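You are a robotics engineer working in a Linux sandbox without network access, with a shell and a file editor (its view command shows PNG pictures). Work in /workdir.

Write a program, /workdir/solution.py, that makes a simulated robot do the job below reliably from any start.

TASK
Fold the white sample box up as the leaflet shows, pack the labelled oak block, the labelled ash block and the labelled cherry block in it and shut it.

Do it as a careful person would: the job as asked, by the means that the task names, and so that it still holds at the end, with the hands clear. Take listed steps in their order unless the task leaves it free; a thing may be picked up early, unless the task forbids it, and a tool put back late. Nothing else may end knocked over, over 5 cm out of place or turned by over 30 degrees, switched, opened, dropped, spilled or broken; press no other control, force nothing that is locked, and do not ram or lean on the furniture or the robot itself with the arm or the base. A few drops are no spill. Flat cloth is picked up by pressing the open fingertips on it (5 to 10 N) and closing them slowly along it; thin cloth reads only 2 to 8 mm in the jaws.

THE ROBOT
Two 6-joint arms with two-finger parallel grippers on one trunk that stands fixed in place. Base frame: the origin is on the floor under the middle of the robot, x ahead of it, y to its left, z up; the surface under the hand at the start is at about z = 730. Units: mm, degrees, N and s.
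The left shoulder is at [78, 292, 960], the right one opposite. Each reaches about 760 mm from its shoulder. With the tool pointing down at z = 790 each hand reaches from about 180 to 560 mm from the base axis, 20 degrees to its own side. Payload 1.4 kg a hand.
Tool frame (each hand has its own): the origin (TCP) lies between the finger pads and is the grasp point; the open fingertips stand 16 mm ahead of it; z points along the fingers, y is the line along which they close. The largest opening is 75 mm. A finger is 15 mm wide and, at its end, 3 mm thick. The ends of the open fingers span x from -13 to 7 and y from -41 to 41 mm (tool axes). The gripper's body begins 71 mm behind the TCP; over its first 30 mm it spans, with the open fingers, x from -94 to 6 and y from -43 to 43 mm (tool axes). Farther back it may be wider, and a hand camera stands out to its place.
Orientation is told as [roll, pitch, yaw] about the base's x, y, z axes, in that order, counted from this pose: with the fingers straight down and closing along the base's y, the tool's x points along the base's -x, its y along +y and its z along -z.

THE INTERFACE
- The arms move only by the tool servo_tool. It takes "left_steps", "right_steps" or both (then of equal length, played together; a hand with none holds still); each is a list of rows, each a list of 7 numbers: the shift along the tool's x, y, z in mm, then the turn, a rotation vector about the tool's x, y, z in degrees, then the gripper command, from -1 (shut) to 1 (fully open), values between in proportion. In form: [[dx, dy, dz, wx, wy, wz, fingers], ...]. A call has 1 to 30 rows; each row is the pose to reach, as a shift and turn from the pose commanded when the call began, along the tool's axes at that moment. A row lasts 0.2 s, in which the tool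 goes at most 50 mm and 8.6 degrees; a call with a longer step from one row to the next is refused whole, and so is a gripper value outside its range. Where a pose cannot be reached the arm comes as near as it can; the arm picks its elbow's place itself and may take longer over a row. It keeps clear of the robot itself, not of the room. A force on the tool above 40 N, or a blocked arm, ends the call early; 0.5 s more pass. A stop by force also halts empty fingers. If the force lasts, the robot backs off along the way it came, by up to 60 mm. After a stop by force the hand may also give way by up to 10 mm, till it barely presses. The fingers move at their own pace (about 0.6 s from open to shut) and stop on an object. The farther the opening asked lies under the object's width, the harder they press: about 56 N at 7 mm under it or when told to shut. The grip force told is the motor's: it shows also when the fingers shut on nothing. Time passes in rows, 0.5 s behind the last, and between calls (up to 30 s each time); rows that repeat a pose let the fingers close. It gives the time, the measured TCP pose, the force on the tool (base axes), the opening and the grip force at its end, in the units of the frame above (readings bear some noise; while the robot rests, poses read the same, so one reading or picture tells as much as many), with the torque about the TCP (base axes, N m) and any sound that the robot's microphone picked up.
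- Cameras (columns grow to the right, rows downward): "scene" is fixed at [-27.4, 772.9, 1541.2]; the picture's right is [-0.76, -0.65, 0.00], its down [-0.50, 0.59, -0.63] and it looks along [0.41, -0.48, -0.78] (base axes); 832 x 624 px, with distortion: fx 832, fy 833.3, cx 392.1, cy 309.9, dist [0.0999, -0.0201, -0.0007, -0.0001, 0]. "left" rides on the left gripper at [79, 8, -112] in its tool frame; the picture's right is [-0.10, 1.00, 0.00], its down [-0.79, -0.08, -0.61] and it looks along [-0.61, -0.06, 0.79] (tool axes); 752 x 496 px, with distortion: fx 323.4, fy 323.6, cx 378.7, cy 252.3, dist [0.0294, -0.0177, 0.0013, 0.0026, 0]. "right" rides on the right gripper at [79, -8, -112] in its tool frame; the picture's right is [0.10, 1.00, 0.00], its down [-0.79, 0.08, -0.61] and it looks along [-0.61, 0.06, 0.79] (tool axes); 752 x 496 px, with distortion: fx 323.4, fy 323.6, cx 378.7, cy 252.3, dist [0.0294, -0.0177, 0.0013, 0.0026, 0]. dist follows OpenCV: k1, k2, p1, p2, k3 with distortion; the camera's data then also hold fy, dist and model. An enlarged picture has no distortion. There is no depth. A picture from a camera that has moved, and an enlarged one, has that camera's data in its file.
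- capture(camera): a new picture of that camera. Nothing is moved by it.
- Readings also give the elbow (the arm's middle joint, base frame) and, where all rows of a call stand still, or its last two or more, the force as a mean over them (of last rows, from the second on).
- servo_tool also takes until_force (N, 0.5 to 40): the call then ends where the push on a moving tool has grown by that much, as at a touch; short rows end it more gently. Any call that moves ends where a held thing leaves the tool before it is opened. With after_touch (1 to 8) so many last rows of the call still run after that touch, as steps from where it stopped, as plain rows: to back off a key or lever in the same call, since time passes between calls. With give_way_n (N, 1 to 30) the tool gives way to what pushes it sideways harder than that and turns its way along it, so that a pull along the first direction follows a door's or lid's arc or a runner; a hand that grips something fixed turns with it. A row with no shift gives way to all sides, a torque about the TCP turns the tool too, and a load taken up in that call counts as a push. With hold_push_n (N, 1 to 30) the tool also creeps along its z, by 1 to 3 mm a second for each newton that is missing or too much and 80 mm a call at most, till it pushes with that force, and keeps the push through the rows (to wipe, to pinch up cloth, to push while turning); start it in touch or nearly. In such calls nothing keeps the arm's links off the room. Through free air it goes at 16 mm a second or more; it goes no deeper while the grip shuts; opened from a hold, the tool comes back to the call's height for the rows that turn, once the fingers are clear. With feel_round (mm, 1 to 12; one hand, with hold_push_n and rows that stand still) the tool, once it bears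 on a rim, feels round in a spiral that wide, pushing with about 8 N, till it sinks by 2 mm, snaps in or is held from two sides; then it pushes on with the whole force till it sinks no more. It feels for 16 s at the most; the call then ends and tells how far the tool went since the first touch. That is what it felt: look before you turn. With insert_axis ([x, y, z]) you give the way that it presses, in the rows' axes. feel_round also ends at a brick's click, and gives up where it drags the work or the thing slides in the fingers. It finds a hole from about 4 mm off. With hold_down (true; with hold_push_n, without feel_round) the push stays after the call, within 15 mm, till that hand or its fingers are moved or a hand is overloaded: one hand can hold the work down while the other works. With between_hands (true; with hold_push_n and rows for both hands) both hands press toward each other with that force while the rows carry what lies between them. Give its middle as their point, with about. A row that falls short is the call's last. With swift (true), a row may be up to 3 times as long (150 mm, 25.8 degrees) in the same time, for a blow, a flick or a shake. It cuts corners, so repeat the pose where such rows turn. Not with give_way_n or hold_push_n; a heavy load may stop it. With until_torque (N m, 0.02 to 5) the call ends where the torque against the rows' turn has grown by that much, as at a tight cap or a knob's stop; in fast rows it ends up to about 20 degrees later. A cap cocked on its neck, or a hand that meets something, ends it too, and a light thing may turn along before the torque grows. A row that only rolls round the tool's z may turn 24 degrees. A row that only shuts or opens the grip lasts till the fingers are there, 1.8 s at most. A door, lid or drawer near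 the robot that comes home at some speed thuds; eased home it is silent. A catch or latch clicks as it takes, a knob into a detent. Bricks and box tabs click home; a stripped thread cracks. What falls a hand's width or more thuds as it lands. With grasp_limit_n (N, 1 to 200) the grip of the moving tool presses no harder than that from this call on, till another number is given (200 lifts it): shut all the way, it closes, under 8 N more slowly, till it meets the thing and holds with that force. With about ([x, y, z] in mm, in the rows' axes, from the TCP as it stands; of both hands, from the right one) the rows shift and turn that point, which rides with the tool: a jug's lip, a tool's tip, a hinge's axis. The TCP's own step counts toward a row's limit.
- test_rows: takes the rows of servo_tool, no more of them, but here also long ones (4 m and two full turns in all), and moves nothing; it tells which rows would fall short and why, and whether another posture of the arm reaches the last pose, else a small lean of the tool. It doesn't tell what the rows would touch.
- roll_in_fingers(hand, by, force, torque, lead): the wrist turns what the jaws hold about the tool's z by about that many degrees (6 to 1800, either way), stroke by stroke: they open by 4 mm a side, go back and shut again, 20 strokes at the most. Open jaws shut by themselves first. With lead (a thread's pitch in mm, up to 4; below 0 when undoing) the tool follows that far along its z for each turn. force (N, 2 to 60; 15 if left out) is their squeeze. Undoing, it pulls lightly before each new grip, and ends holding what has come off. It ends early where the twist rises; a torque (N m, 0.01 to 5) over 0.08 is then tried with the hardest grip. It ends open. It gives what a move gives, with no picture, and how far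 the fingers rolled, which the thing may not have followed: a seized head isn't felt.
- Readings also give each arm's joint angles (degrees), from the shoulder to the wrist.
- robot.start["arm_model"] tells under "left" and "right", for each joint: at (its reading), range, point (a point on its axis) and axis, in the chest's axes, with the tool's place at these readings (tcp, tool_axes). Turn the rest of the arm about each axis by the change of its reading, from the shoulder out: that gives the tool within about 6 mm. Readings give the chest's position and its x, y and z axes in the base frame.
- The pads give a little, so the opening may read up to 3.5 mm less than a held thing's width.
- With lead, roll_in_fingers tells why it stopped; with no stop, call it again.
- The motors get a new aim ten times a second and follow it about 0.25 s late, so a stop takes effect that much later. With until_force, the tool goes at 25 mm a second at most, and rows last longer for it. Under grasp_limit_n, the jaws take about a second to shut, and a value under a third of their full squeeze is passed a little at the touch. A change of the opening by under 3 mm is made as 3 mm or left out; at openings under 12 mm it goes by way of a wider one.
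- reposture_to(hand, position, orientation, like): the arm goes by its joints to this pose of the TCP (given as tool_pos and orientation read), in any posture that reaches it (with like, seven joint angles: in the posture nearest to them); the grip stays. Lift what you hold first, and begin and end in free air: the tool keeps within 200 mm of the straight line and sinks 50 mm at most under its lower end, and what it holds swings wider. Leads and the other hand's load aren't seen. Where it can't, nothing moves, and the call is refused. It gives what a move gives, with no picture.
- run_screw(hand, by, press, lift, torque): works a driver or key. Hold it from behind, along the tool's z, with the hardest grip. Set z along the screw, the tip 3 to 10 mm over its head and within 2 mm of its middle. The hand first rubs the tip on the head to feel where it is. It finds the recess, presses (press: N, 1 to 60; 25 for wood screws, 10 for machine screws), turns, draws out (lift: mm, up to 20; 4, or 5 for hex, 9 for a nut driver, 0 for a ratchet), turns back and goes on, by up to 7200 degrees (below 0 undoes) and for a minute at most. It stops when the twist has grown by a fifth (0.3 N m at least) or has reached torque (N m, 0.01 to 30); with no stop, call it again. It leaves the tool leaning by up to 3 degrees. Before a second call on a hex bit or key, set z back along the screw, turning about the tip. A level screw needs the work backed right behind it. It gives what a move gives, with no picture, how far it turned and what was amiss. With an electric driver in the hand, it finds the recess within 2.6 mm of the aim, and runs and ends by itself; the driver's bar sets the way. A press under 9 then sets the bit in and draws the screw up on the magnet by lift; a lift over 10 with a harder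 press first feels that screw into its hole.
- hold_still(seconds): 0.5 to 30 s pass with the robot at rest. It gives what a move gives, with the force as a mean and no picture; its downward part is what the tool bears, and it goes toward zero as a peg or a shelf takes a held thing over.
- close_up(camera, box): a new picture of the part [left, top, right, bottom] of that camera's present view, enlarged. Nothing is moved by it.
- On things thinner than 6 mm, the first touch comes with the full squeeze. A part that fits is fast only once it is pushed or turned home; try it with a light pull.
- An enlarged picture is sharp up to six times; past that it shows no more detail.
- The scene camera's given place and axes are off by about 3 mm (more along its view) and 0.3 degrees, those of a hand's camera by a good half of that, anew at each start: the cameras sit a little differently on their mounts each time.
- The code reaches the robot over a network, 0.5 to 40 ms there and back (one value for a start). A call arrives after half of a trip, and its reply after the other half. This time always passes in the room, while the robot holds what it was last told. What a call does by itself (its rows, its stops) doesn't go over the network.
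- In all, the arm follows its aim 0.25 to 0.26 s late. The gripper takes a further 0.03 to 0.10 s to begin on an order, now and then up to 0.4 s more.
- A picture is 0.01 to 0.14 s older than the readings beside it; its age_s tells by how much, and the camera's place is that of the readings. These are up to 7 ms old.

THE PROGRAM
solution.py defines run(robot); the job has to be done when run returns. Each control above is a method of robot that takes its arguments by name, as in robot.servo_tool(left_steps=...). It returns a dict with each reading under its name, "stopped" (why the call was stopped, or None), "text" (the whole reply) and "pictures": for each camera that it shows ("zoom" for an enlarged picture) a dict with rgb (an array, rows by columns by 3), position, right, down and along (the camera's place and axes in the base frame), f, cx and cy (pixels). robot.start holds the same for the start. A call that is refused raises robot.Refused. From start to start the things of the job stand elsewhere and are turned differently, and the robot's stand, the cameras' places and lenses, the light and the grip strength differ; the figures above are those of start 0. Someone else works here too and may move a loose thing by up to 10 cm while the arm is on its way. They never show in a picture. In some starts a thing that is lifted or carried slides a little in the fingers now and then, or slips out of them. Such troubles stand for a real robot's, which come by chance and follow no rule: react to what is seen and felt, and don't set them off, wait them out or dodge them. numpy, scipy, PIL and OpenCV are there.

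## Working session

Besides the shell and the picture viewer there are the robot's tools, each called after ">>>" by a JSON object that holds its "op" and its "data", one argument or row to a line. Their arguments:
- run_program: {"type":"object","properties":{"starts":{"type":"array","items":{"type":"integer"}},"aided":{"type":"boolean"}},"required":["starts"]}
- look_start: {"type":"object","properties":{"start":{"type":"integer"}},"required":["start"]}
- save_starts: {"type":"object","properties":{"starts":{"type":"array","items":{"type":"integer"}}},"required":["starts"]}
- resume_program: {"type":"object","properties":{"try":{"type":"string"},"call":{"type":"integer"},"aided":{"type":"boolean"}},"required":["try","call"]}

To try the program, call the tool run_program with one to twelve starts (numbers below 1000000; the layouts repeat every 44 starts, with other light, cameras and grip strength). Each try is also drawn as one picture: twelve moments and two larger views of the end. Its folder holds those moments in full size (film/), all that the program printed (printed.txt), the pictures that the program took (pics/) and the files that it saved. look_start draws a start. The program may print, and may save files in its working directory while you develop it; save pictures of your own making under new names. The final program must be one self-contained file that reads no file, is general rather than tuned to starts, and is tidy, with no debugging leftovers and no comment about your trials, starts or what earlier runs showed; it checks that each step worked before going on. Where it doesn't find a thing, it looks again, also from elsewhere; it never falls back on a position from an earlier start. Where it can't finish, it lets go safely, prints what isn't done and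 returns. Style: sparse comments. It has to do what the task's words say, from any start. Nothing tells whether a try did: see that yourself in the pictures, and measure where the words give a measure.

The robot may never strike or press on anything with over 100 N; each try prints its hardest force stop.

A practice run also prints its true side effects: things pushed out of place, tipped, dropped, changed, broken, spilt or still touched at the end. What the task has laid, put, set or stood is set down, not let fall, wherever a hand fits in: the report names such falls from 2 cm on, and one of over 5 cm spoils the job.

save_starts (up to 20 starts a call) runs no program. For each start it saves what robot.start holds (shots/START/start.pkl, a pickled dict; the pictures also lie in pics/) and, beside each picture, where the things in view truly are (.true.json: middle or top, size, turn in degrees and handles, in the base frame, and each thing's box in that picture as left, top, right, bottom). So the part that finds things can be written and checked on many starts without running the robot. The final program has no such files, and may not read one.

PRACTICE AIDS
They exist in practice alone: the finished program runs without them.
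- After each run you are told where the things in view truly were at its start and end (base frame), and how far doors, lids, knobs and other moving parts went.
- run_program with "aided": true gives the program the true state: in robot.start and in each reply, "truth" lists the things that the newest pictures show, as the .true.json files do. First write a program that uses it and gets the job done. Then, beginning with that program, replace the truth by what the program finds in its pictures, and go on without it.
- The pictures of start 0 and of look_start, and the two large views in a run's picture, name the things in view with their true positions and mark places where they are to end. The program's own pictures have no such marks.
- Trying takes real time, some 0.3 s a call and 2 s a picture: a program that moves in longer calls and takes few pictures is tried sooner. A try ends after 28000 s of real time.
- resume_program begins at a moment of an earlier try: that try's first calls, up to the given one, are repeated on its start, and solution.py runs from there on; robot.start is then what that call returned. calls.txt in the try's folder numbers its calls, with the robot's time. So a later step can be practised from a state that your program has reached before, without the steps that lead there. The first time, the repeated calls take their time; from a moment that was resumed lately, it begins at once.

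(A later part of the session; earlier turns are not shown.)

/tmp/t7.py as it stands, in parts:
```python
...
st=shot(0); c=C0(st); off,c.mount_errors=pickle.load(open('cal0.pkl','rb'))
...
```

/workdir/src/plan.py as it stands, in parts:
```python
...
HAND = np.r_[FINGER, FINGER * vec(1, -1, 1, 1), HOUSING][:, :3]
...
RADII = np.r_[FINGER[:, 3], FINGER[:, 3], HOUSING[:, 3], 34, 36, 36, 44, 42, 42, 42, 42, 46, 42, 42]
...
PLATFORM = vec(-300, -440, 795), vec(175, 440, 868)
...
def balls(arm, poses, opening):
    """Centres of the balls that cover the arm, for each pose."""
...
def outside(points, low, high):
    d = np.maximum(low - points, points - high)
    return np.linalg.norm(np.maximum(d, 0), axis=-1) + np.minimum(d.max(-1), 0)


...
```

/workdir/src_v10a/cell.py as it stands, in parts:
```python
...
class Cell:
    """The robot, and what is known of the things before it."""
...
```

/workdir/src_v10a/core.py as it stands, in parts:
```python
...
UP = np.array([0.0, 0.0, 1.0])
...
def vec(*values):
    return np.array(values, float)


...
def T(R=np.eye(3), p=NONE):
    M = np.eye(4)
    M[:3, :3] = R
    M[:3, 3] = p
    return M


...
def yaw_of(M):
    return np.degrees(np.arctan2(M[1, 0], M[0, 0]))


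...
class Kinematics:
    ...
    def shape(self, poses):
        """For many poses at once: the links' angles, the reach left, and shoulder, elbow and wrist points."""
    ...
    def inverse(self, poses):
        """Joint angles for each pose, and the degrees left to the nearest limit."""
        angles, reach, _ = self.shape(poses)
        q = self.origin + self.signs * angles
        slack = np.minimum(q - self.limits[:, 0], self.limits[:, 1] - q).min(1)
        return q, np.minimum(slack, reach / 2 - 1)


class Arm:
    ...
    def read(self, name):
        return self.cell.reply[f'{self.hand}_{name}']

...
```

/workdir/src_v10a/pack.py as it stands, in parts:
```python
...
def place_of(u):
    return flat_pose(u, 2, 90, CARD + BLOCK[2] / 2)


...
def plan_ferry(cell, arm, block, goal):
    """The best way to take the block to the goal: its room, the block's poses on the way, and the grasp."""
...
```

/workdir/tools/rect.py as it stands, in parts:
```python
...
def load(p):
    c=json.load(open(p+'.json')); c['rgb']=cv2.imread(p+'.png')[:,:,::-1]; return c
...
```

```bash
cd /workdir; python tools/brief.py 098_start81 935 995 | cut -c1-220 | head -120; cat src/cell.py
```

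```text
>  
943 pack 2 1 oak -6 u 1 [ 0.7 0 -0.7] [-32.2 0 9.4] relay -99 False; hook 1 0; down; !! ch, approached as far as the arm can: row 1 (row 1: the a TROUBLE the right arm was stopped p282 >  
966 pack 2 1 oak -20 u 3 [ 0.2 0 -1 ] [28.5 0 10.6] relay -99 False; hook 0 0; down; drawn; >  
  File "solution.py", line 2854, in run 
    steps[0][1](cell) 
    ~~~~~~~~~~~^^^^^^ 
  File "solution.py", line 2552, in pack 
    raise Trouble('%d of the blocks are in the box' % len(packed)) 
<run_path>.Trouble: 2 of the blocks are in the box 
 
  File "solution.py", line 2854, in run 
    steps[0][1](cell) 
    ~~~~~~~~~~~^^^^^^ 
  File "solution.py", line 2552, in pack 
    raise Trouble('%d of the blocks are in the box' % len(packed)) 
<run_path>.Trouble: 2 of the blocks are in the box 
 
  File "solution.py", line 2854, in run 
    steps[0][1](cell) 
    ~~~~~~~~~~~^^^^^^ 
  File "solution.py", line 2552, in pack 
    raise Trouble('%d of the blocks are in the box' % len(packed)) 
<run_path>.Trouble: 2 of the blocks are in the box 


# ---------------------------------------------------------------- looking

class Cell:
    """The robot, and what is known of the things before it."""

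    def __init__(self, robot):
        self.robot, self.reply, self.heard = robot, robot.start, ''
        self.box, self.angles, self.locked = flat_pose(400, 170, 0), dict.fromkeys(CREASES, 0.0), set()
        self.mount_errors = {name: np.zeros(6) for name in MOUNT}
        self.obstacles, self.table_edge = {}, 0.0
        self.chosen, self.failures = None, Counter()
        self.arms = {hand: Arm(self, hand) for hand in ('left', 'right')}

    def other(self, arm):
        return self.arms['left' if arm.hand == 'right' else 'right']

    def card(self, names=PANELS, above=8.0):
        return apply(self.box, card_points(self.angles, names, above))

    def order(self, control, **arguments):
        self.reply = getattr(self.robot, control)(**arguments)
        self.heard += self.reply.get('heard') or ''
        return self.reply

    def wait(self, seconds=0.5):
        self.order('hold_still', seconds=seconds)

    def look(self, name):
        return View(self, name, self.robot.capture(camera=name)['pictures'][name])

    def zoom(self):
        scene = self.robot.start['pictures']['scene']
        local = apply(inv(camera_pose(scene)), self.card(above=-9)[:-1])
        pixels = local[:, :2] / local[:, 2:] * scene['f'] + (scene['cx'], scene['cy'])
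        part = np.clip([pixels.min(0) - 45, pixels.max(0) + 45], 0, scene['rgb'].shape[1::-1]).astype(int)
        return View(self, 'scene', self.robot.close_up(camera='scene', box=part.ravel().tolist())['pictures']['zoom'])


def in_sight(cameras, points):
    """For each place of a hand's camera, the share of the points that the gripper leaves in its picture."""
    local = (points - cameras[:, None, :3, 3]) @ cameras[:, :3, :3]
    x, y = np.moveaxis(local[..., :2] / np.maximum(local[..., 2:], 1), -1, 0)
    return ((np.abs(x) < 1.08) & (y > -0.73) & (y < 0.9 * np.maximum(0, np.abs(x) - 0.35) - 0.2)).mean(1)


def lookouts(arm, middle, distances, slants, count=4000):
    """Places of the arm's camera that have the middle in the upper half of the picture."""
    low, high = (-180, slants[0], -180, -28, distances[0]), (180, slants[1], 180, -20, distances[1])
    draws = np.random.default_rng(len(arm.cell.failures)).uniform(low, high, (count, 5))
    rays = Rotation.from_euler('ZYZ', draws[:, :3] + (0, 180, 0), degrees=True)
    cameras = np.tile(np.eye(4), (count, 1, 1))
    cameras[:, :3, :3] = (rays * Rotation.from_euler('X', draws[:, 3:4], degrees=True)).as_matrix()
    cameras[:, :3, 3] = middle - draws[:, 4:] * rays.apply(UP)
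    return cameras


def go_look(cell, arm, points, earlier=(), distances=(270, 400), slants=(15, 50), focus=None):
    """Takes the arm's camera to where it sees these points, in a posture unlike those of earlier views."""
    focus, other, now = points if focus is None else focus, cell.other(arm), arm.goal() @ arm.mount
    middle = (points.min(0) + points.max(0) + 2 * focus.mean(0)) / 4
    cameras = np.r_[[now], lookouts(arm, middle, distances, slants)]
    q, slack = arm.kin.inverse(cameras @ inv(arm.mount))
    rays = cameras[:, :3, 3] - middle
    distance = np.linalg.norm(rays, axis=1)
    merit = 20 * in_sight(cameras, points) + 20 * in_sight(cameras, focus) - np.abs(q - arm.q).max(1) / 25 - distance / 50
    merit += np.minimum(rays[:, 1] * (1 if arm.hand == 'left' else -1), 60) / 25
    merit[0] += 3 if distances[0] < distance[0] < distances[1] + 30 and rays[0, 2] > distance[0] * cos(slants[1] + 3) else -99
    if len(earlier):
        merit += np.minimum(cdist(q, np.array(earlier)).min(1), 80) / 4
    best = np.argsort(-merit)
    best = best[slack[best] > 6][:300]
    poses = cameras[best] @ inv(arm.mount)
    centres = balls(arm, poses, 75.0)
    margin = np.min([room(cell, arm, poses, 75.0) + 10, apart(centres, cell.card()), centres[:, TIPS, 2].min(1) - TABLE - 55,
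                     between(centres, bulk(other)) - 10], 0)
    for i in best[margin > 25][:4]:
        with suppress(Trouble):
            return travel(cell, arm, cameras[i] @ inv(arm.mount)) if i else None


def check(cell, *worked):
    """Looks at the box with all cameras, and again from elsewhere while they leave doubt."""
    box, angles, views, tries = cell.box, dict(cell.angles), [], []
    shown = {name for crease in worked for name in family(crease)}
    for again in range(4):
        points = cell.card(above=-9)[:-1:6]
        for arm in cell.arms.values():
            go_look(cell, arm, points, [view.q for view in views if view.arm is arm], focus=cell.card(shown or PANELS, -9)[:-1:3])
        cell.wait()
        views = views[-3:] + [cell.look('left'), cell.look('right'), cell.zoom() if again < 2 else cell.look('scene')]
        fit = track(cell, views, worked)
        report(cell, views, worked, fit.doubts)  #D
        if fit.share > 0.6 and again or fit.share > 0.7 and all(fit.doubts[name] < 3 or name == 'inner' for name in worked):
            return
        if fit.share < 0.6:
            cell.box, cell.angles = box, dict(angles)
        tries.append(fit)
    fit = max(tries, key=lambda fit: fit.share)
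    if fit.share < 0.45:
        raise Trouble('the box is not to be seen')
    cell.box, cell.angles = fit.box, fit.angles


def glance(cell, arm):
    """Just before a hand touches the box: whether it is still there, and just where as seen from this hand."""
    cell.wait()
    last, angles, view, fits = cell.box, cell.angles, cell.look(arm.hand), []
    locate(cell, [view, cell.look('scene')])
    seen = cell.box
    for box, credit in ((last, 1.15), (seen, 1.0)):
        cell.box, cell.angles = box, dict(angles)
        view.reset()
        doubts = refine(cell, [view], (3, 2, 1.5), {name: 2.0 for name in CREASES if angles[name] > 3}, shift=2.0)
        found, share = support(cell, [view])
        fits.append(Fit(credit * (found + 10), share * (found > 40), cell.box, cell.angles, doubts))
    _, share, cell.box, cell.angles, _ = max(fits, key=lambda fit: fit.merit)
    glanced(cell, [view], last)  #D
    if np.any(np.greater(gap(last, seen), (14, 4) if share > 0.75 else (7, 2.5))):
        raise Trouble('the box has moved')


def calibrate(cell):
    """Finds the flat blank, and learns from views of it how the arms' readings and the cameras' places are off."""
    views, middle = [cell.look('scene')], flat_pose(400, 170, 0)
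    cell.box = search(views, lambda eye: box_edges(middle, cell.angles, eye), middle, 220, 60, 12)[0]
    refine(cell, views, (12, 8, 5, 3, 2), {}, True)
    sights, points = [cell.look(hand) for hand in cell.arms], cell.card(above=-9)[:-1:6]
    for view in sights:
        register(cell, views, view)
    sights = [views[0], *sights]
    frame, score = find_leaflet(sights)
    roughly = (T(p=(-25, 0, 0)) @ frame, 240) if score > 20 else (flat_pose(530, 0, 0), 900)
    cell.obstacles['leaflet'] = leaflet_block(*roughly)
    postures = {arm: [arm.q] for arm in cell.arms.values()}
    for _ in range(7):
        for arm, earlier in postures.items():
            go_look(cell, arm, points, earlier, (200, 330), (10, 55))
            earlier.append(arm.q)
        cell.wait()
        for hand in cell.arms:
            register(cell, views, cell.look(hand))
    for view in sights:
        view.locate()
    frame, score = find_leaflet(sights)
    if score > 20:
        cell.obstacles['leaflet'] = leaflet_block(frame)
    calibrated(cell, views, frame, score)  #D
    enough = all(sum(view.arm is arm for view in views) >= 4 for arm in postures)
    return sights + views[-6:] if enough and support(cell, [cell.look('scene')])[1] > 0.72 else None


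def scout(cell, arm, spot, earlier=(), radius=130):
    """The blocks that this hand's camera sees from above the spot."""
    ring = np.arange(0, 360, 20)
    go_look(cell, arm, spot + radius * np.c_[cos(ring), sin(ring), 0 * ring], earlier, (280, 420), (0, 28 + 6 * len(earlier)))
    cell.wait()
    return blocks_in(cell, cell.look(arm.hand), spot, radius + 110)


def blocks_in(cell, view, spot, span):
    board, *corners = cell.obstacles['board']
    blocks = []
    for block in find_blocks(view, spot, span, TABLE + BOARD[2] + BLOCK[2]):
        ray = apply(block.pose, (LABEL_PLACE, 0, BLOCK[2] / 2)) - view.eye
        drop = 0 if outside(apply(inv(board), block.pose[:3, 3]), *corners) < 0 else BOARD[2] - CARD / 2
        blocks.append(block._replace(pose=T(p=-drop * ray / ray[2]) @ block.pose))
    spotted(cell, view, blocks)  #D
    return blocks


def find_board(cell, views):
    """The board lies under the row of blocks."""
    arm, earlier = cell.arms['right'], []
    blocks = max((blocks_in(cell, view, vec(450, -180, TABLE), 320) for view in views), key=len)
    for place in [(450, -200), (300, -280), (600, -200), (450, -380), (450, -50), (450, -200)]:
        spot = np.mean([block.pose[:3, 3] for block in blocks], 0) if blocks else vec(*place, TABLE + 30)
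        blocks = scout(cell, arm, spot, earlier)
        earlier.append(arm.q)
        if len(blocks) >= 3:
            break
    if not blocks:
        raise Trouble('the blocks are not to be seen')
    middle = np.median([block.pose[:3, 3] for block in blocks], 0)
    yaw = np.median([wrap(yaw_of(inv(blocks[0].pose) @ block.pose), 180) for block in blocks]) + yaw_of(blocks[0].pose)
    return flat_pose(*middle[:2], yaw), -BOARD / 2 * (1, 1, 2), vec(*BOARD[:2] / 2, BOARD[2] + BLOCK[2])


def survey(cell):
    # Till the board is found, it may lie anywhere.
    cell.obstacles['board'] = flat_pose(0, 0, 0), vec(-2000, -2000, -99), vec(2000, 2000, 35)
    for _ in range(3):
        views = calibrate(cell)
        if views:
            break
        for arm in cell.arms.values():
            arm.offset[:] = 0
            park(cell, arm)
        cell.wait()
    else:
        raise Trouble('the blank is not to be seen')
    cell.obstacles['board'] = find_board(cell, views[:3])
    cell.table_edge = find_table_edge(cell, views)
    note('board', cell.obstacles['board'][0][:2, 3], round(yaw_of(cell.obstacles['board'][0])), 'edge', cell.table_edge)  #D
    check(cell)
```

```bash
cd /workdir; grep -n "blocks p\|pack \|relay\|hook\|-- ck\|board" runs/098_start81/log.txt | cut -c1-260 | sed -n 1,6p; grep -n "blocks p\|pack \|relay\|hook\|-- ck\|board" runs/098_start81/log.txt | cut -c1-260 | tail -50; python - <<'E'
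import pickle
L=pickle.load(open('/workdir/layouts.pkl','rb'))
print(L[37].keys())
E
grep -n "def spotted" -A14 src/dbg.py
```

```text
2:0 -- ck
6:41   blocks p18 cherry cherry [-15.3  -5.5   0. ] -2 m3 ; oak oak [-15.5  -0.5   0. ] -1 m3 ; ash ash [-14.6  -2.7   0. ] -2 m5 ;
7:41   blocks p18 ash ash [-14.9  -4.7   0. ] -1 m2 ; cherry cherry [-15.6  -7.    0. ] -1 m2 ;
8:41   blocks p18 cherry cherry [-16.4  -6.7   0. ] -1 m2 ; ash ash [-16.5  -3.4   0. ] -2 m3 ;
9:44   blocks p19 ash ash [-19.9  -2.7   0. ] -2 m2 ; cherry cherry [-19.1  -6.8   0. ] -2 m3 ; oak oak [-22.    0.3   0. ] -2 m3 ;
10:44 board [ 310.1 -120.7] -87 edge 180.0
657:1833   blocks p561 cherry cherry [-10.4  -2.5  -1.5] -2 m3 ; ash ash [-10.6  -6.   -1.5] -1 m3 ;
658:1836   blocks p562 cherry cherry [-7.2 -4.5 -1.5] -2 m3 ; ash ash [-8.4 -7.3 -1.5] -1 m5 ;
659:1836 -- ck
660:1839   blocks p563 cherry cherry [-10.2  -5.9  -1.5] -2 m3 ; ash ash [-10.6 -10.3  -1.5] -2 m3 ;
661:1842   blocks p564 ash ash [-11.9  -6.4  -1.5] -2 m3 ;
662:1845   blocks p565 cherry cherry [-4.8 -9.4 -1.5] -2 m2 ; ash ash [ -5.  -13.5  -1.5] -2 m3 ;
663:1848   blocks p566 cherry cherry [-13.9   0.   -1.5] -2 m3 ; ash ash [-13.3  -4.9  -1.5] -2 m3 ;
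664:1851   blocks p567 cherry cherry [-10.6  -7.5  -1.5] -2 m8 ; ash ash [-10.9 -10.7  -1.5] -1 m11 ;
665:1855   blocks p568 cherry cherry [-10.9  -2.3  -1.5] -2 m3 ; ash ash [-11.1  -5.9  -1.5] -2 m3 ;
666:1858   blocks p569 cherry cherry [-7.  -4.5 -1.5] -2 m3 ; ash ash [-8.1 -7.5 -1.5] -2 m5 ;
667:1858 -- ck
668:1861   blocks p570 cherry cherry [-10.3  -5.6  -1.5] -2 m3 ; ash ash [-10.8 -10.1  -1.5] -2 m3 ;
669:1864   blocks p571
670:1867   blocks p572 cherry cherry [-4.9 -9.4 -1.5] -2 m3 ; ash ash [ -5.  -13.6  -1.5] -2 m3 ;
671:1870   blocks p573 cherry cherry [-14.2  -0.3  -1.5] -2 m3 ; ash ash [-13.   -5.4  -1.5] -2 m3 ;
672:1873   blocks p574 ash ash [-11.4 -11.   -1.5] 0 m7 ; cherry cherry [-11.   -7.5  -1.5] -2 m8 ;
673:1877   blocks p575 cherry cherry [-10.7  -2.2  -1.5] -2 m3 ; ash ash [-11.   -5.7  -1.5] -1 m3 ;
674:1880   blocks p576 cherry cherry [-7.5 -4.7 -1.5] -2 m3 ; ash ash [-8.3 -8.  -1.5] -1 m5 ;
675:1880 -- ck
676:1883   blocks p577 cherry cherry [-10.3  -5.5  -1.5] -2 m2 ; ash ash [-10.5 -10.1  -1.5] -2 m3 ;
677:1886   blocks p578
678:1889   blocks p579 cherry cherry [-4.9 -9.6 -1.5] -2 m2 ; ash ash [ -4.7 -13.7  -1.5] -2 m3 ;
679:1892   blocks p580 cherry cherry [-13.7  -0.   -1.5] -2 m3 ; ash ash [-13.4  -5.   -1.5] -1 m3 ;
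680:1895   blocks p581 cherry cherry [-11.3  -7.9  -1.5] -2 m8 ; ash ash [-11.6 -11.   -1.5] -1 m12 ;
681:1899   blocks p582 cherry cherry [-10.7  -2.2  -1.5] -2 m3 ; ash ash [-10.9  -5.8  -1.5] -1 m3 ;
682:1902   blocks p583 cherry cherry [-6.8 -5.1 -1.5] -2 m4 ; ash ash [-7.4 -8.8 -1.5] -2 m4 ;
683:1902 -- ck
684:1905   blocks p584 cherry cherry [-10.1  -5.6  -1.5] -2 m2 ; ash ash [-10.4 -10.1  -1.5] -2 m3 ;
685:1908   blocks p585 ash ash [-11.7  -6.4  -1.5] -2 m3 ;
686:1911   blocks p586 ash ash [ -5.1 -13.5  -1.5] -2 m3 ; cherry cherry [-5.  -9.5 -1.5] -2 m3 ;
687:1914   blocks p587 cherry cherry [-13.6   0.2  -1.5] -2 m3 ; ash ash [-13.2  -4.9  -1.5] -2 m3 ;
688:1917   blocks p588 cherry cherry [-11.   -7.8  -1.5] -2 m8 ; ash ash [-11.  -10.6  -1.5] -1 m12 ;
689:1921   blocks p589 cherry cherry [-10.7  -2.   -1.5] -2 m3 ; ash ash [-10.7  -5.6  -1.5] -2 m3 ;
690:1924   blocks p590 cherry cherry [-7.2 -4.8 -1.5] -2 m3 ; ash ash [-8.3 -8.1 -1.5] -2 m5 ;
691:1924 -- ck
692:1927   blocks p591 ash ash [-10.9 -10.2  -1.5] -2 m3 ; cherry cherry [-10.5  -5.7  -1.5] -2 m3 ;
693:1930   blocks p592 ash ash [-11.6  -6.   -1.5] -2 m2 ;
694:1933   blocks p593 ash ash [ -5.4 -13.6  -1.5] -2 m3 ; cherry cherry [-5.4 -9.6 -1.5] -2 m3 ;
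695:1936   blocks p594 cherry cherry [-13.6  -0.   -1.5] -2 m2 ; ash ash [-12.7  -5.2  -1.5] -2 m3 ;
696:1939   blocks p595 cherry cherry [-10.7  -7.7  -1.5] -2 m8 ; ash ash [-10.8 -10.5  -1.5] -1 m12 ;
697:1943   blocks p596 cherry cherry [-10.8  -1.9  -1.5] -2 m3 ; ash ash [-11.   -5.5  -1.5] -1 m3 ;
698:1946   blocks p597 cherry cherry [-7.  -4.4 -1.5] -2 m3 ; ash ash [-7.8 -7.7 -1.5] -2 m5 ;
699:1946 -- ck
700:1949   blocks p598 cherry cherry [-10.1  -5.5  -1.5] -2 m3 ; ash ash [-10.4 -10.1  -1.5] -2 m3 ;
701:1952   blocks p599
702:1955   blocks p600 cherry cherry [-5.  -9.  -1.5] -2 m3 ; ash ash [ -5.1 -13.   -1.5] -2 m3 ;
703:1958   blocks p601 cherry cherry [-14.1   0.3  -1.5] -2 m2 ; ash ash [-13.5  -4.8  -1.5] -2 m3 ;
704:1961   blocks p602 cherry cherry [-11.5  -8.   -1.5] -2 m8 ; ash ash [-11.7 -11.1  -1.5] -1 m12 ;
705:1965   blocks p603 cherry cherry [-10.7  -2.2  -1.5] -2 m3 ; ash ash [-11.   -5.8  -1.5] -1 m3 ;
706:1968   blocks p604 cherry cherry [-6.8 -4.3 -1.5] -2 m3 ; ash ash [-7.5 -7.5 -1.5] -2 m5 ;
dict_keys(['box', 'leaflet', 'edge', 'board', 'blocks'])
52:def spotted(c,view,blocks):
53-    def e(b):
54-        t=min(SPY.blocks.items(),key=lambda t:np.linalg.norm(b.pose[:2,3]-t[1]['centre'][:2]),default=None)
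55-        return (t[0],b.pose[:3,3]-t[1]['centre'],round(wrap(yaw_of(b.pose)-t[1]['yaw']))) if t else (b.pose[:3,3],round(yaw_of(b.pose)))
56-    note('  blocks p%d'%SPY.pic,*[x for b in blocks for x in (b.name,*e(b),'m%.0f'%b.misfit,';')])
57-def tell(c,ch):
58-    w=ch.work; note('DO',type(w).__name__,getattr(w,'name',''),w.arm.hand,[float(x) for x in w.key[2:]],'score',round(ch.score),*[x for h in ch.holds for x in ('hold',apply(h.pose,h.at)[:2],h.pose[:3,2],h.force[2].round())],'at',np.r_[c.box[:2,3],yaw_of(c.box)].round())
59-def checkpoint(c):
60-    SPY.ck[SPY.n]=pickle.dumps(dict(cell={k:v for k,v in vars(c).items() if k not in('robot','arms','failures','chosen')},arms={h:{k:v for k,v in vars(a).items() if k not in('cell','kin','brace')} for h,a in c.arms.items()},step=SPY.step,pic=SPY.pic))
61-    note('-- ck')
62-    if LIMIT and SPY.n>LIMIT: raise KeyError('limit')
63-def stage(c,steps):
64-    SPY.step=len(STEPS)-STEPS.index(steps[0]); note('==',steps[0][0],'t%.0f'%SPY.t,'cpu%.0f wall%.0f'%(time.process_time(),time.time()-T0)); checkpoint(c)
65-def begin(robot,steps):
66-    global SPY,RESUME
```

```bash
cd /workdir; cat > /tmp/nb.py <<'E'
exec(open('/workdir/tools/env.py').read())
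import types
print(LAY[37]['blocks'])
rows=[]
for i in range(44):
    B=LAY[i]['blocks']
    ps=[(b if isinstance(b,np.ndarray) else b) for b in (B.values() if isinstance(B,dict) else B)]
    xs=[p[0,3] for p in ps]; k=int(np.argmin(xs))
    rows.append((xs[k],i,ps[k][:2,3].round(),round(yaw_of(ps[k])), max(xs)))
for r in sorted(rows,key=lambda r:r[0])[:14]: print(r)
old=pickle.load(open('/workdir/runs/098_start81/ck.pkl','rb')); print([n for n in old['ck'] if 800<n<1000])
E
python /tmp/nb.py; sed -n 1,140p src/core.py
```

```text
{'oak': array([[   0.1,    1. ,    0. ,  251. ],
       [  -1. ,    0.1,    0. , -125. ],
       [   0. ,    0. ,    1. ,  751. ],
       [   0. ,    0. ,    0. ,    1. ]]), 'ash': array([[   0.1,    1. ,    0. ,  330. ],
       [  -1. ,    0.1,    0. , -118. ],
       [   0. ,    0. ,    1. ,  751. ],
       [   0. ,    0. ,    0. ,    1. ]]), 'cherry': array([[   0.1,    1. ,    0. ,  410. ],
       [  -1. ,    0.1,    0. , -110. ],
       [   0. ,    0. ,    1. ,  751. ],
       [   0. ,    0. ,    0. ,    1. ]])}
(np.float64(216.0), 35, array([ 216., -195.]), -132, np.float64(335.0))
(np.float64(236.0), 28, array([ 236., -123.]), -121, np.float64(374.0))
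(np.float64(250.0), 3, array([250., -31.]), 180, np.float64(250.0))
(np.float64(251.0), 37, array([ 251., -125.]), -85, np.float64(410.0))
(np.float64(265.0), 7, array([ 265., -298.]), 135, np.float64(379.0))
(np.float64(272.0), 29, array([ 272., -167.]), 92, np.float64(432.0))
(np.float64(282.0), 6, array([ 282., -176.]), 118, np.float64(423.0))
(np.float64(283.0), 8, array([283., -43.]), -160, np.float64(336.0))
(np.float64(292.0), 11, array([ 292., -133.]), -157, np.float64(354.0))
(np.float64(301.0), 43, array([301., -61.]), -129, np.float64(425.0))
(np.float64(317.0), 33, array([ 317., -118.]), 61, np.float64(458.0))
(np.float64(330.0), 30, array([ 330., -181.]), -73, np.float64(483.0))
(np.float64(346.0), 2, array([ 346., -227.]), -100, np.float64(504.0))
(np.float64(347.0), 9, array([ 347., -243.]), 14, np.float64(385.0))
[817, 844, 865, 899, 937, 960, 984]
"""Folds the sample box, packs the three blocks in it and shuts it."""
import re
from collections import Counter, namedtuple
from contextlib import suppress
from itertools import product, takewhile

import cv2
import numpy as np
from scipy.ndimage import map_coordinates
from scipy.spatial.distance import cdist
from scipy.spatial.transform import Rotation

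TABLE = 730.0
UP = np.array([0.0, 0.0, 1.0])
NONE = np.zeros(3)


class Trouble(Exception):
    """A step that could not be done."""


class NoWay(Trouble):
    """No clear way was found."""


# ---------------------------------------------------------------- geometry

def vec(*values):
    return np.array(values, float)


def unit(v):
    return np.asarray(v, float) / np.linalg.norm(v)


def rv(degrees):
    return cv2.Rodrigues(np.radians(np.asarray(degrees, float)))[0]


def turn_of(R):
    w = vec(R[2, 1] - R[1, 2], R[0, 2] - R[2, 0], R[1, 0] - R[0, 1]) / 2
    sine, cosine = np.linalg.norm(w), (np.trace(R) - 1) / 2
    if cosine < -0.99:
        return np.degrees(cv2.Rodrigues(np.ascontiguousarray(R))[0].ravel())
    return np.degrees(w * (np.arctan2(sine, cosine) / sine if sine > 1e-9 else 1.0))


def T(R=np.eye(3), p=NONE):
    M = np.eye(4)
    M[:3, :3] = R
    M[:3, 3] = p
    return M


def inv(M):
    return T(M[:3, :3].T, -M[:3, :3].T @ M[:3, 3])


def apply(M, points):
    return np.asarray(points, float) @ M[:3, :3].T + M[:3, 3]


def about(point, degrees):
    R = rv(degrees)
    return T(R, point - R @ point)


def squared(R):
    U, _, V = np.linalg.svd(R)
    return U @ V


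def blend(A, B, share):
    R = A[:3, :3] @ rv(turn_of(A[:3, :3].T @ B[:3, :3]) * share)
    return T(R, A[:3, 3] + (B[:3, 3] - A[:3, 3]) * share)


def gap(A, B):
    return np.linalg.norm(B[:3, 3] - A[:3, 3]), np.linalg.norm(turn_of(A[:3, :3].T @ B[:3, :3]))


def flat_pose(x, y, yaw, z=TABLE):
    return T(rv([0, 0, yaw]), [x, y, z])


def yaw_of(M):
    return np.degrees(np.arctan2(M[1, 0], M[0, 0]))


def wrap(angle, period=360.0):
    return (angle + period / 2) % period - period / 2


def cos(degrees):
    return np.cos(np.radians(degrees))


def sin(degrees):
    return np.sin(np.radians(degrees))


# ---------------------------------------------------------------- the arms

DOWN = np.diag([-1.0, 1.0, -1.0])
TIP = vec(1.5, 0, 16)
JOINTS = [0, 1, 3, 4, 5, 6]
STIFFNESS = np.radians([80, 80, 80, 10, 10, 10])  # N m per degree
FRICTION = vec(0.25, 1.0, 0.6, 0.5, 0.48, 0.42)  # degrees of lag
SAG = vec(0, 0, -0.3, 0, 0, 0)
GIVE = 0.16  # mm per N that the readings don't show

# A pose of the tool, the force it is to exert at the tool point `at`, and its opening.
Aim = namedtuple('Aim', 'pose force at opening', defaults=(NONE, TIP, None))


def stacked(aims):
    return Aim(*(np.array(column, float) for column in zip(*aims)))


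def moved(frame, aim):
    return aim._replace(pose=frame @ aim.pose, force=aim.force @ frame[:3, :3].T)


def lifted(aim, height):
    return aim._replace(pose=T(p=UP * height) @ aim.pose, force=NONE)


def pressing(aim, press, sideways=NONE):
    return aim._replace(pose=T(p=-UP * GIVE * press) @ aim.pose, force=sideways - press * UP)


def placed(point, R, at=TIP):
    return T(R, np.asarray(point, float) - R @ at)


def leaning(heading, lean):
    """Fingers level with each other, pointing down and by `lean` toward the heading."""
    return rv([0, 0, heading]) @ rv([0, -lean, 0]) @ DOWN
```

```bash
cd /workdir; cat > /tmp/nb.py <<'E'
exec(open('/workdir/tools/env.py').read())
import types
old=pickle.load(open('/workdir/runs/098_start81/ck.pkl','rb')); st=pickle.loads(old['ck'][937])
c=Cell(types.SimpleNamespace(start=old['start'])); vars(c).update(st['cell'])
for h,a in c.arms.items(): vars(a).update(st['arms'][h])
arm=c.arms['right']; print(c.box[:2,3],yaw_of(c.box),arm.offset, arm.kin.limits, arm.kin.points[0])
goal=c.box@place_of(0)
Blk=namedtuple('Blk','name pose')
def parts(poses):
    centres=balls(arm,poses,60.)
    hand, shoulder = centres[:, :len(HAND)], arm.kin.points[0] * (1, 1, 0)
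    own = np.concatenate([centres[:, -2:], np.broadcast_to(shoulder + np.outer((890, 960), UP), (len(centres), 2, 3))], 1)
    near = np.linalg.norm(hand[:, :, None] - own[:, None], axis=-1) - RADII[:len(HAND), None] - (42, 42, 58, 70)
    pl=outside(centres,*PLATFORM)-RADII
    return dict(lim=(2*arm.kin.inverse(poses)[1]).round(),plat=pl.min(1).round(),ball=pl.argmin(1),near=near.min((1,2)).round(),shape=(arm.kin.shape(poses)[1]-9).round())
for lay in (35,28,3,37,7,29):
    B=LAY[lay]['blocks']; name=min(B,key=lambda k:B[k][0,3])
    c.obstacles={'leaflet':c.obstacles['leaflet'],'board':(LAY[lay]['board'],vec(-70,-125,-12),vec(70,125,30))}
    out=[]
    for dx in (10,0,-10,-20,-30):
        s,way,g=plan_ferry(c,arm,Blk(name,T(p=(dx,0,0))@B[name]),goal); out.append(round(s))
        if dx==-20: keep=way,g
    print(lay,out,keep[1][:3,2].round(2),keep[1][:3,3].round(),parts(keep[0]@keep[1]))
E
python /tmp/nb.py; sed -n 140,360p src/core.py
```

```text
[390.4  75.8] -17.362362988720232 [-1.8  0.5  0.5  5.7 -0.4  3.4] [[-148.  173.]
 [ -88.  118.]
 [   2.  175.]
 [ -88.   88.]
 [   2.  178.]
 [-118.  118.]] [  60.  -300.   919.1]
35 [-12, -22, -26, -26, -26] [ 0.2  0.  -1. ] [29.  0. 11.] {'lim': array([ 43.,  56.,  79., 106., 107.,  94.,  54.,   1.,  11.]), 'plat': array([-23.,  -5.,  20.,  48.,  77., 107., 135.,  90.,  88.]), 'ball': array([34,  4, 10, 10, 10, 10, 45, 45, 45]), 'near': array([ 19.,   9.,  61., 115., 170., 194., 196., 180., 213.]), 'shape': array([328., 303., 255., 205., 153., 101.,  47.,  -6.,   4.])}
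28 [-5, -7, -13, -23, -26] [ 0.2  0.  -1. ] [29.  0. 11.] {'lim': array([ 74.,  84., 105., 110., 100.,  86.,  43.,   1.,  11.]), 'plat': array([-20.,   5.,  29.,  56.,  83., 111., 130.,  90.,  88.]), 'ball': array([34, 10, 10, 10, 10, 10, 45, 45, 45]), 'near': array([ 81.,  70., 115., 159., 186., 198., 196., 180., 213.]), 'shape': array([266., 246., 206., 164., 122.,  79.,  36.,  -6.,   4.])}
3 [-7, -7, -7, -7, -7] [ 0.  0. -1.] [-24.   0.  10.] {'lim': array([111.,  91.,  85.,  77.,  67.,  56.,  32.,   3.,  12.]), 'plat': array([ -4.,  22.,  41.,  60.,  72., 100., 121.,  93.,  88.]), 'ball': array([34,  4, 10, 10, 34, 34, 45, 45, 45]), 'near': array([197., 187., 178., 169., 163., 155., 154., 154., 183.]), 'shape': array([195., 181., 149., 117.,  85.,  55.,  25.,  -4.,   5.])}
37 [35, 25, 14, -4, -14] [ 0.7  0.  -0.7] [-32.   0.   9.] {'lim': array([ 32.,  41.,  47.,  56.,  68.,  83.,  99., 118., 115.]), 'plat': array([ -1.,   4.,  26.,  48.,  70.,  93., 116., 138., 118.]), 'ball': array([ 8, 10, 10, 10, 10, 10, 10, 10, 38]), 'near': array([ 91.,  85., 112., 142., 175., 201., 220., 235., 236.]), 'shape': array([352., 333., 322., 302., 278., 249., 217., 182., 188.])}
7 [19, -6, -7, -7, -7] [ 0.  0. -1.] [-24.   0.  10.] {'lim': array([46., 57., 72., 95., 89., 76., 56.,  3., 12.]), 'plat': array([ -4.,  14.,  45.,  60.,  67.,  90., 129.,  93.,  88.]), 'ball': array([34, 21, 21, 34, 34, 34, 34, 45, 45]), 'near': array([ 57.,  45.,  68.,  97., 134., 151., 156., 154., 183.]), 'shape': array([323., 300., 269., 224., 171., 114.,  55.,  -4.,   5.])}
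29 [39, 38, 38, 30, 19] [ 0.2  0.  -1. ] [ 4.  0. 11.] {'lim': array([ 61.,  72.,  92., 109., 102.,  92.,  67.,  23.,  34.]), 'plat': array([ 15.,  22.,  44.,  66.,  89., 112., 135., 117., 107.]), 'ball': array([ 8, 10, 10, 10, 10, 10, 10, 45, 45]), 'near': array([122., 111., 137., 167., 198., 208., 205., 194., 222.]), 'shape': array([291., 269., 230., 190., 148., 104.,  60.,  16.,  27.])}

def sole(lean):
    return vec(1.5 + 5.5 * np.clip(lean / 5, -1, 1), 0, 16)


class Kinematics:
    def __init__(self, model, chest):
        self.axes = np.array([unit(a) for a in np.array(model['axis'])[JOINTS]])
        self.points = p = np.array(model['point'])[JOINTS] + chest
        self.zero = np.array(model['at'])[JOINTS]
        self.limits = np.array(model['range'], float)[JOINTS]
        self.tool = T(squared(np.array(model['tool_axes']).T), np.array(model['tcp']) + chest)
        wrist = p[5] + self.axes[5] * ((p[4] - p[5]) @ self.axes[5])
        self.wrist = apply(inv(self.tool), wrist)
        self.lengths = np.linalg.norm([p[2] - p[1], p[3] - p[2], wrist - p[3]], axis=1)
        self.neck = np.linalg.norm((p[1] - p[0])[:2])
        shapes = self.shape(self.pose(self.zero + np.eye(7, 6, -1)))[0]
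        self.signs = np.sign(np.diag(shapes[1:] - shapes[0]))
        self.origin = self.zero - self.signs * shapes[0]

    def chain(self, q):
        """The tool's pose, and each joint's axis and a point on it; q may hold many postures."""
        M, axes, points = np.broadcast_to(np.eye(4), q.shape[:-1] + (4, 4)), [], []
        for axis, point, angle in zip(self.axes, self.points, (q - self.zero).T):
            axes.append(M[..., :3, :3] @ axis)
            points.append(M[..., :3, :3] @ point + M[..., :3, 3])
            K = np.zeros((4, 4))
            K[:3] = np.c_[np.cross(np.eye(3), axis), np.cross(point, axis)]
            M = M @ (np.eye(4) + np.multiply.outer(sin(angle), K) + np.multiply.outer(1 - cos(angle), K @ K))
        return M @ self.tool, np.stack(axes, -2), np.stack(points, -2)

    def pose(self, q):
        return self.chain(q)[0]

    def torques(self, q, force, at):
        M, axes, points = self.chain(q)
        point = (M[..., :3, :3] @ at[..., None])[..., 0] + M[..., :3, 3]
        return (np.cross(axes, point[..., None, :] - points) * force[..., None, :]).sum(-1) / 1000

    def shape(self, poses):
        """For many poses at once: the links' angles, the reach left, and shoulder, elbow and wrist points."""
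        upper, fore, hand = self.lengths
        x, z = poses[:, :3, 0], poses[:, :3, 2]
        wrist = poses[:, :3, :3] @ self.wrist + poses[:, :3, 3]
        heading = np.arctan2(*(wrist - self.points[0])[:, 1::-1].T)
        out = np.c_[np.cos(heading), np.sin(heading), 0 * heading]

        def ray(rise):
            return out * np.cos(rise)[:, None] + UP * np.sin(rise)[:, None]
        shoulder = vec(*self.points[0][:2], self.points[1][2]) + self.neck * out
        pitch = np.arctan2((z * out).sum(1), -z[:, 2]) - np.pi / 2
        knuckle = wrist - hand * ray(pitch)
        d = knuckle - shoulder
        span = np.linalg.norm(d, axis=1)
        rise = np.arctan2(d[:, 2], (d * out).sum(1)) + np.arccos(
            np.clip((upper ** 2 + span ** 2 - fore ** 2) / (2 * upper * span), -1, 1))
        bend = np.arccos(np.clip((span ** 2 - upper ** 2 - fore ** 2) / (2 * upper * fore), -1, 1))
        across = ray(pitch + np.pi / 2)
        sway = np.arcsin(np.clip((z * np.cross(UP, out)).sum(1), -1, 1))
        roll = np.arctan2((np.cross(x, across) * z).sum(1), -(x * across).sum(1))
        angles = np.degrees(np.c_[heading, rise, bend, rise - bend - pitch, sway, roll])
        return angles, upper + fore - span, (shoulder, shoulder + upper * ray(rise), knuckle, wrist, across)

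    def inverse(self, poses):
        """Joint angles for each pose, and the degrees left to the nearest limit."""
        angles, reach, _ = self.shape(poses)
        q = self.origin + self.signs * angles
        slack = np.minimum(q - self.limits[:, 0], self.limits[:, 1] - q).min(1)
        return q, np.minimum(slack, reach / 2 - 1)


class Arm:
    """Plans in true coordinates and makes up for joint offsets, friction and softness."""

    def __init__(self, cell, hand):
        start = cell.robot.start
        self.cell, self.hand = cell, hand
        self.kin = Kinematics(start['arm_model'][hand], vec(0, 0, round(start['chest position'][2])))
        self.offset, self.bias, self.lag = np.zeros(6), SAG, FRICTION.copy()
        self.opening, self.adrift, self.laden = self.read('opening'), False, False
        self.rest, self.brace, self.floor = vec(-15, -5, 95, 70, 90, 0), None, 0.0
        self.mount = inv(self.kin.pose(self.joints())) @ camera_pose(start['pictures'][hand])
        self.restart()

    def read(self, name):
        return self.cell.reply[f'{self.hand}_{name}']

    def joints(self):
        return np.array(self.read('joint angles'))[JOINTS]

    def read_pose(self):
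        roll, pitch, yaw = self.read('orientation')
        return T(rv([0, 0, yaw]) @ rv([0, pitch, 0]) @ rv([roll, 0, 0]) @ DOWN, self.read('tool_pos'))

    def restart(self):
        self.sent, self.q = self.read_pose(), self.joints()
        self.side, self.torque, self.force = np.zeros(6), np.zeros(6), NONE

    def pose(self):
        return self.kin.pose(self.joints() + self.offset)

    def goal(self):
        return self.kin.pose(self.q + self.offset)

    def command(self, q, torque):
        self.side = np.clip(self.side + (q - self.q) / 0.05, -1, 1)
        self.q, self.torque = q, torque
        row = {self: (self.kin.pose(q + self.bias + self.lag * self.side + torque / STIFFNESS), self.opening)}
        if self.brace:
            arm, hold = self.brace
            row.update(arm.command(arm.q, arm.kin.torques(arm.q, hold.force - self.force * (0.5, 0.5, 0), hold.at)))
        return row

    def reaches(self, aim):
        return self.kin.inverse(aim.pose[None])[1][0] > -4

    def solve(self, pose):
        return self.kin.inverse(pose[None])[0][0] - self.offset

    def row(self, aim):
        q, self.force = self.solve(aim.pose), aim.force
        return self.command(q, self.kin.torques(q, aim.force, aim.at))

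    def move(self, *aims, step=30.0, turn=6.0, hold=0, ease=False, **options):
        """Goes through the aims in straight lines, as far as the arm reaches."""
        rows, reached = [], list(takewhile(self.reaches, aims))
        for aim in reached:
            A, B, torque, force = self.goal() @ T(p=aim.at), aim.pose @ T(p=aim.at), self.torque, self.force
            change = np.abs(self.kin.torques(self.q, aim.force, aim.at) - torque).max()
            count = int(np.ceil(max(*np.divide(gap(A, B), (step, turn)), change / 0.7, 1.0) - 0.01))
            self.opening = self.opening if aim.opening is None else aim.opening
            shares = np.arange(1, count + 1) / count
            if ease and aim is aims[-1]:
                shares = np.r_[shares[:-1], 1 - vec(0.45, 0.15, 0.03, 0) / count]
            for share in shares:
                q = self.solve(blend(A, B, share) @ T(p=-aim.at))
                self.force = force + share * (aim.force - force)
                rows.append(self.command(q, torque + share * (self.kin.torques(q, aim.force, aim.at) - torque)))
        if rows:
            self.send(rows + rows[-1:] * hold, **options)
        if len(reached) < len(aims):
            raise Trouble('a pose is out of the %s arm\'s reach' % self.hand)

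    def follow(self, aims, limit=8.0, gain=0.7, **options):
        """Goes from aim to aim against a load, adding what force it takes to stay on the way."""
        extra = NONE
        for aim in aims:
            self.move(aim._replace(force=aim.force + extra), **options)
            SPY.watch and told(SPY.watch, 'step %s' % (aim.force + extra).round(1), True)  #D
            levers = self.kin.torques(self.q, np.eye(3), aim.at)
            give = levers / STIFFNESS @ levers.T * np.radians(1000) + GIVE * np.eye(3)
            extra = extra + gain * np.linalg.solve(give, apply(aim.pose, aim.at) - apply(self.pose(), aim.at))
            extra = extra * min(1, limit / np.linalg.norm(extra))

    def swing(self, *stops, pace=7.0):
        rows = []
        for q in stops:
            start = self.q
            count = int(np.ceil(max(np.abs((q - start) / [0.8, 0.8, 1, 1, 1, 1.2]).max() / pace, 1)))
            rows += [self.command(start + (q - start) * (i + 1) / count, np.zeros(6)) for i in range(count)]
        self.send(rows, grasp_limit_n=200)

    def grip(self, opening, hold=0, **options):
        self.opening = opening
        self.send([self.command(self.q, self.torque)] * (1 + hold), **options)

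    def settle(self, within=1.5):
        """In free air, corrects what the readings say is left of the way."""
        for _ in range(2):
            shift, turn = gap(self.pose() @ T(p=TIP), self.goal() @ T(p=TIP))
            if shift < within and turn < 0.4 * within:
                return
            error = np.clip(self.q - self.joints(), -1.2, 1.2)
            before = self.bias + self.lag * self.side
            self.side = np.where(np.abs(error) > 0.25, np.sign(error), self.side)
            self.bias = np.clip(self.bias + 0.5 * error, -1.2, 1.2)
            after = self.bias + self.lag * self.side
            self.send([{self: (self.kin.pose(self.q + before + (after - before) * share), self.opening)}
                       for share in (0.55, 0.8, 0.93, 1.0)])

    def send(self, rows, **options):
        """Each row tells the pose to command and the opening, for this arm and for one that braces it."""
        arms, again, stride = list(rows[0]), 0, 49.0
        while rows:
            steps, last = [], {arm: arm.sent for arm in arms}
            for row in rows:
                count = int(max(max(np.divide(gap(last[arm], row[arm][0]), (stride, 8.4))) for arm in arms)) + 1
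                steps += [{arm: (blend(last[arm], row[arm][0], (i + 1) / count), row[arm][1]) for arm in arms}
                          for i in range(count)]
                last = {arm: row[arm][0] for arm in arms}
            tables, rows = {}, steps[30:]
            for arm in arms:
                back, table = inv(arm.sent), tables.setdefault(arm.hand + '_steps', [])
                for arm.sent, opening in (step[arm] for step in steps[:30]):
                    D = back @ arm.sent
                    table.append([float(x) for x in (*D[:3, 3], *turn_of(D[:3, :3]), np.clip(opening / 37.5 - 1, -1, 1))])
            reply = self.cell.order('servo_tool', **tables, **options)
            short = [float(mm) + 4 * float(degrees)
                     for mm, degrees in re.findall(r'short by ([\d.]+) mm and ([\d.]+) degrees', reply['text'])]
            for arm in arms:
                arm.adrift |= bool(short)
            if reply['stopped']:
                for arm in self.cell.arms.values():
                    arm.sent, arm.adrift = arm.read_pose(), True
            # A pad that merely comes off the card stops the call too; the push is then built up again gently.
            parted = re.search(r'row (\d+).*left the tool', reply['stopped'] or '')
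            if parted and not self.laden and again < 4:
                rows, again, stride = steps[max(int(parted.group(1)) - 2, 0):], again + 1, 10.0
            elif reply['stopped'] or max(short, default=0) > 12 or 'would meet' in reply['text']:
                for arm in arms:
                    arm.restart()
                raise Trouble('the %s arm was stopped' % self.hand)

    def anchor(self):
        """In free air after a stop: commands a known pose, from which the rows count again."""
        R = self.sent[:3, :3] @ DOWN
        angles = np.degrees([np.arctan2(R[2, 1], R[2, 2]), -np.arcsin(R[2, 0]), np.arctan2(R[1, 0], R[0, 0])])
        with suppress(self.cell.robot.Refused):
            self.cell.order('reposture_to', hand=self.hand, position=self.sent[:3, 3].tolist(), orientation=angles.tolist(),
                            like=list(self.read('joint angles')))
            self.adrift, self.bias = False, SAG
```

```bash
cd /workdir; grep -n "def capped" -A4 src/*.py; grep -n "def attempt" -A32 src/*.py; cat src/main.py; grep -rn "would meet" runs/09[1-8]*/log.txt | cut -c1-260 | head
```

```text
src/place.py:88:def capped(margin):
src/place.py-89-    return np.minimum(margin, 25) + 0.05 * margin
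src/place.py-90-
src/place.py-91-
src/place.py-92-class Holds:
src/place.py:340:def attempt(cell, action, *worked):
src/place.py-341-    """Whether the action ran through; lets go if not, and looks at what has come of it."""
src/place.py-342-    try:
src/place.py-343-        action()
src/place.py-344-        through = True
src/place.py-345-    except Trouble:  #F
src/place.py-346-    except Trouble as trouble:  #D
src/place.py-347-        note('TROUBLE', trouble); peek(cell)  #D
src/place.py-348-        let_go(cell)
src/place.py-349-        through = False
src/place.py-350-    check(cell, *worked)
src/place.py-351-    return through
src/place.py-352-
src/place.py-353-
src/place.py-354-def arrange(cell, job, least=8.0):
src/place.py-355-    """How to do the job; the box is slid elsewhere first if the arms have too little room."""
src/place.py-356-    for _ in range(5):
src/place.py-357-        choice = job.rate(cell.box)
src/place.py-358-        goal = None if choice.score >= least else better_place(cell, job, choice.score + 3)
src/place.py-359-        if goal is None:
src/place.py-360-            break
src/place.py-361-        attempt(cell, lambda: (carry if standing(cell) else slide)(cell, goal), *standing(cell))
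src/place.py-362-        least -= 1.5
src/place.py-363-    else:
src/place.py-364-        choice = job.rate(cell.box)
src/place.py-365-    if choice.score < -4 - 6 * cell.failures.total():
src/place.py-366-        raise Trouble('the arms have no room at the box')
src/place.py-367-    cell.chosen = choice.work.key
src/place.py-368-    tell(cell, choice)  #D
src/place.py-369-    return choice
src/place.py-370-
src/place.py-371-
src/place.py-372-def perform(cell, job, worked, least=4.0):

# ---------------------------------------------------------------- the job

STEPS = [('finding the things', survey), ('folding the sides up', fold_sides), ('folding the ears in', fold_ears),
         ('raising the front wall', raise_front), ('locking the front wall', roll_front),
         ("folding the lid's flaps", fold_lid_flaps), ('packing the blocks', pack), ('shutting the lid', shut)]


def recover(cell):
    """After a step has failed: hands off, and a fresh look at the whole box."""
    let_go(cell)
    for arm in cell.arms.values():
        with suppress(Trouble):
            park(cell, arm)
    if cell.table_edge:
        cell.failures.clear()
        with suppress(Trouble):
            check(cell, *[name for name in CREASES if name not in cell.locked | {'top'}])


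def run(robot):
    cell, steps, setbacks = Cell(robot), list(STEPS), []  #F
    cell, steps, setbacks = *begin(robot, list(STEPS)), []  #D
    while steps and len(setbacks) < 3:
        try:
            stage(cell, steps)  #D
            steps[0][1](cell)
            steps.pop(0)
        except (Trouble, robot.Refused, ValueError) as trouble:
            note('SETBACK', traceback.format_exc()[-900:])  #D
            setbacks.append(trouble)
            recover(cell)
    for arm in cell.arms.values():
        with suppress(Trouble):
            park(cell, arm)
    if steps:
        print('Not done: %s (%s).' % (', '.join(name for name, _ in steps), setbacks[-1]))
    else:
        print('The box is folded, packed and shut.')
    finish(cell)  #D
runs/091_start29/log.txt:97:314   !! , approached as far as the arm can: row 18 (row 18: the arm would meet the robot's body; short by 11.0 mm and 3.0 degrees)
runs/091_start31/log.txt:166:534   !! , approached as far as the arm can: row 24 (row 24: the arm would meet the robot's body; short by 3.0 mm and 2.0 degrees)
runs/091_start72/log.txt:211:649   !! ch, approached as far as the arm can: row 5 (row 5: the arm would meet the other arm; short by 19.0 mm and 4.0 degrees)
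runs/091_start72/log.txt:212:651   !! ch, approached as far as the arm can: row 1 (row 1: the arm would meet the other arm; short by 23.0 mm and 8.0 degrees)
runs/092_start70/log.txt:124:415   !! , approached as far as the arm can: row 16 (row 16: the arm would meet the robot's body; short by 6.0 mm and 1.0 degrees)
runs/097_start51/log.txt:412:1324   !! ch, approached as far as the arm can: row 4 (row 4: the arm would meet the robot's body; short by 9.0 mm and 4.0 degrees)
runs/097_start51/log.txt:416:1334   !! ch, approached as far as the arm can: row 1 (row 1: the arm would meet the robot's body; short by 7.0 mm and 0.0 degrees)
runs/097_start51/log.txt:420:1341   !! ch, approached as far as the arm can: row 2 (row 2: the arm would meet the robot's body; short by 20.0 mm and 6.0 degrees)
runs/097_start51/log.txt:424:1351   !! ch, approached as far as the arm can: row 1 (row 1: the arm would meet the robot's body; short by 19.0 mm and 1.0 degrees)
runs/097_start51/log.txt:428:1358   !! ch, approached as far as the arm can: row 2 (row 2: the arm would meet the robot's body; short by 19.0 mm and 6.0 degrees)
```

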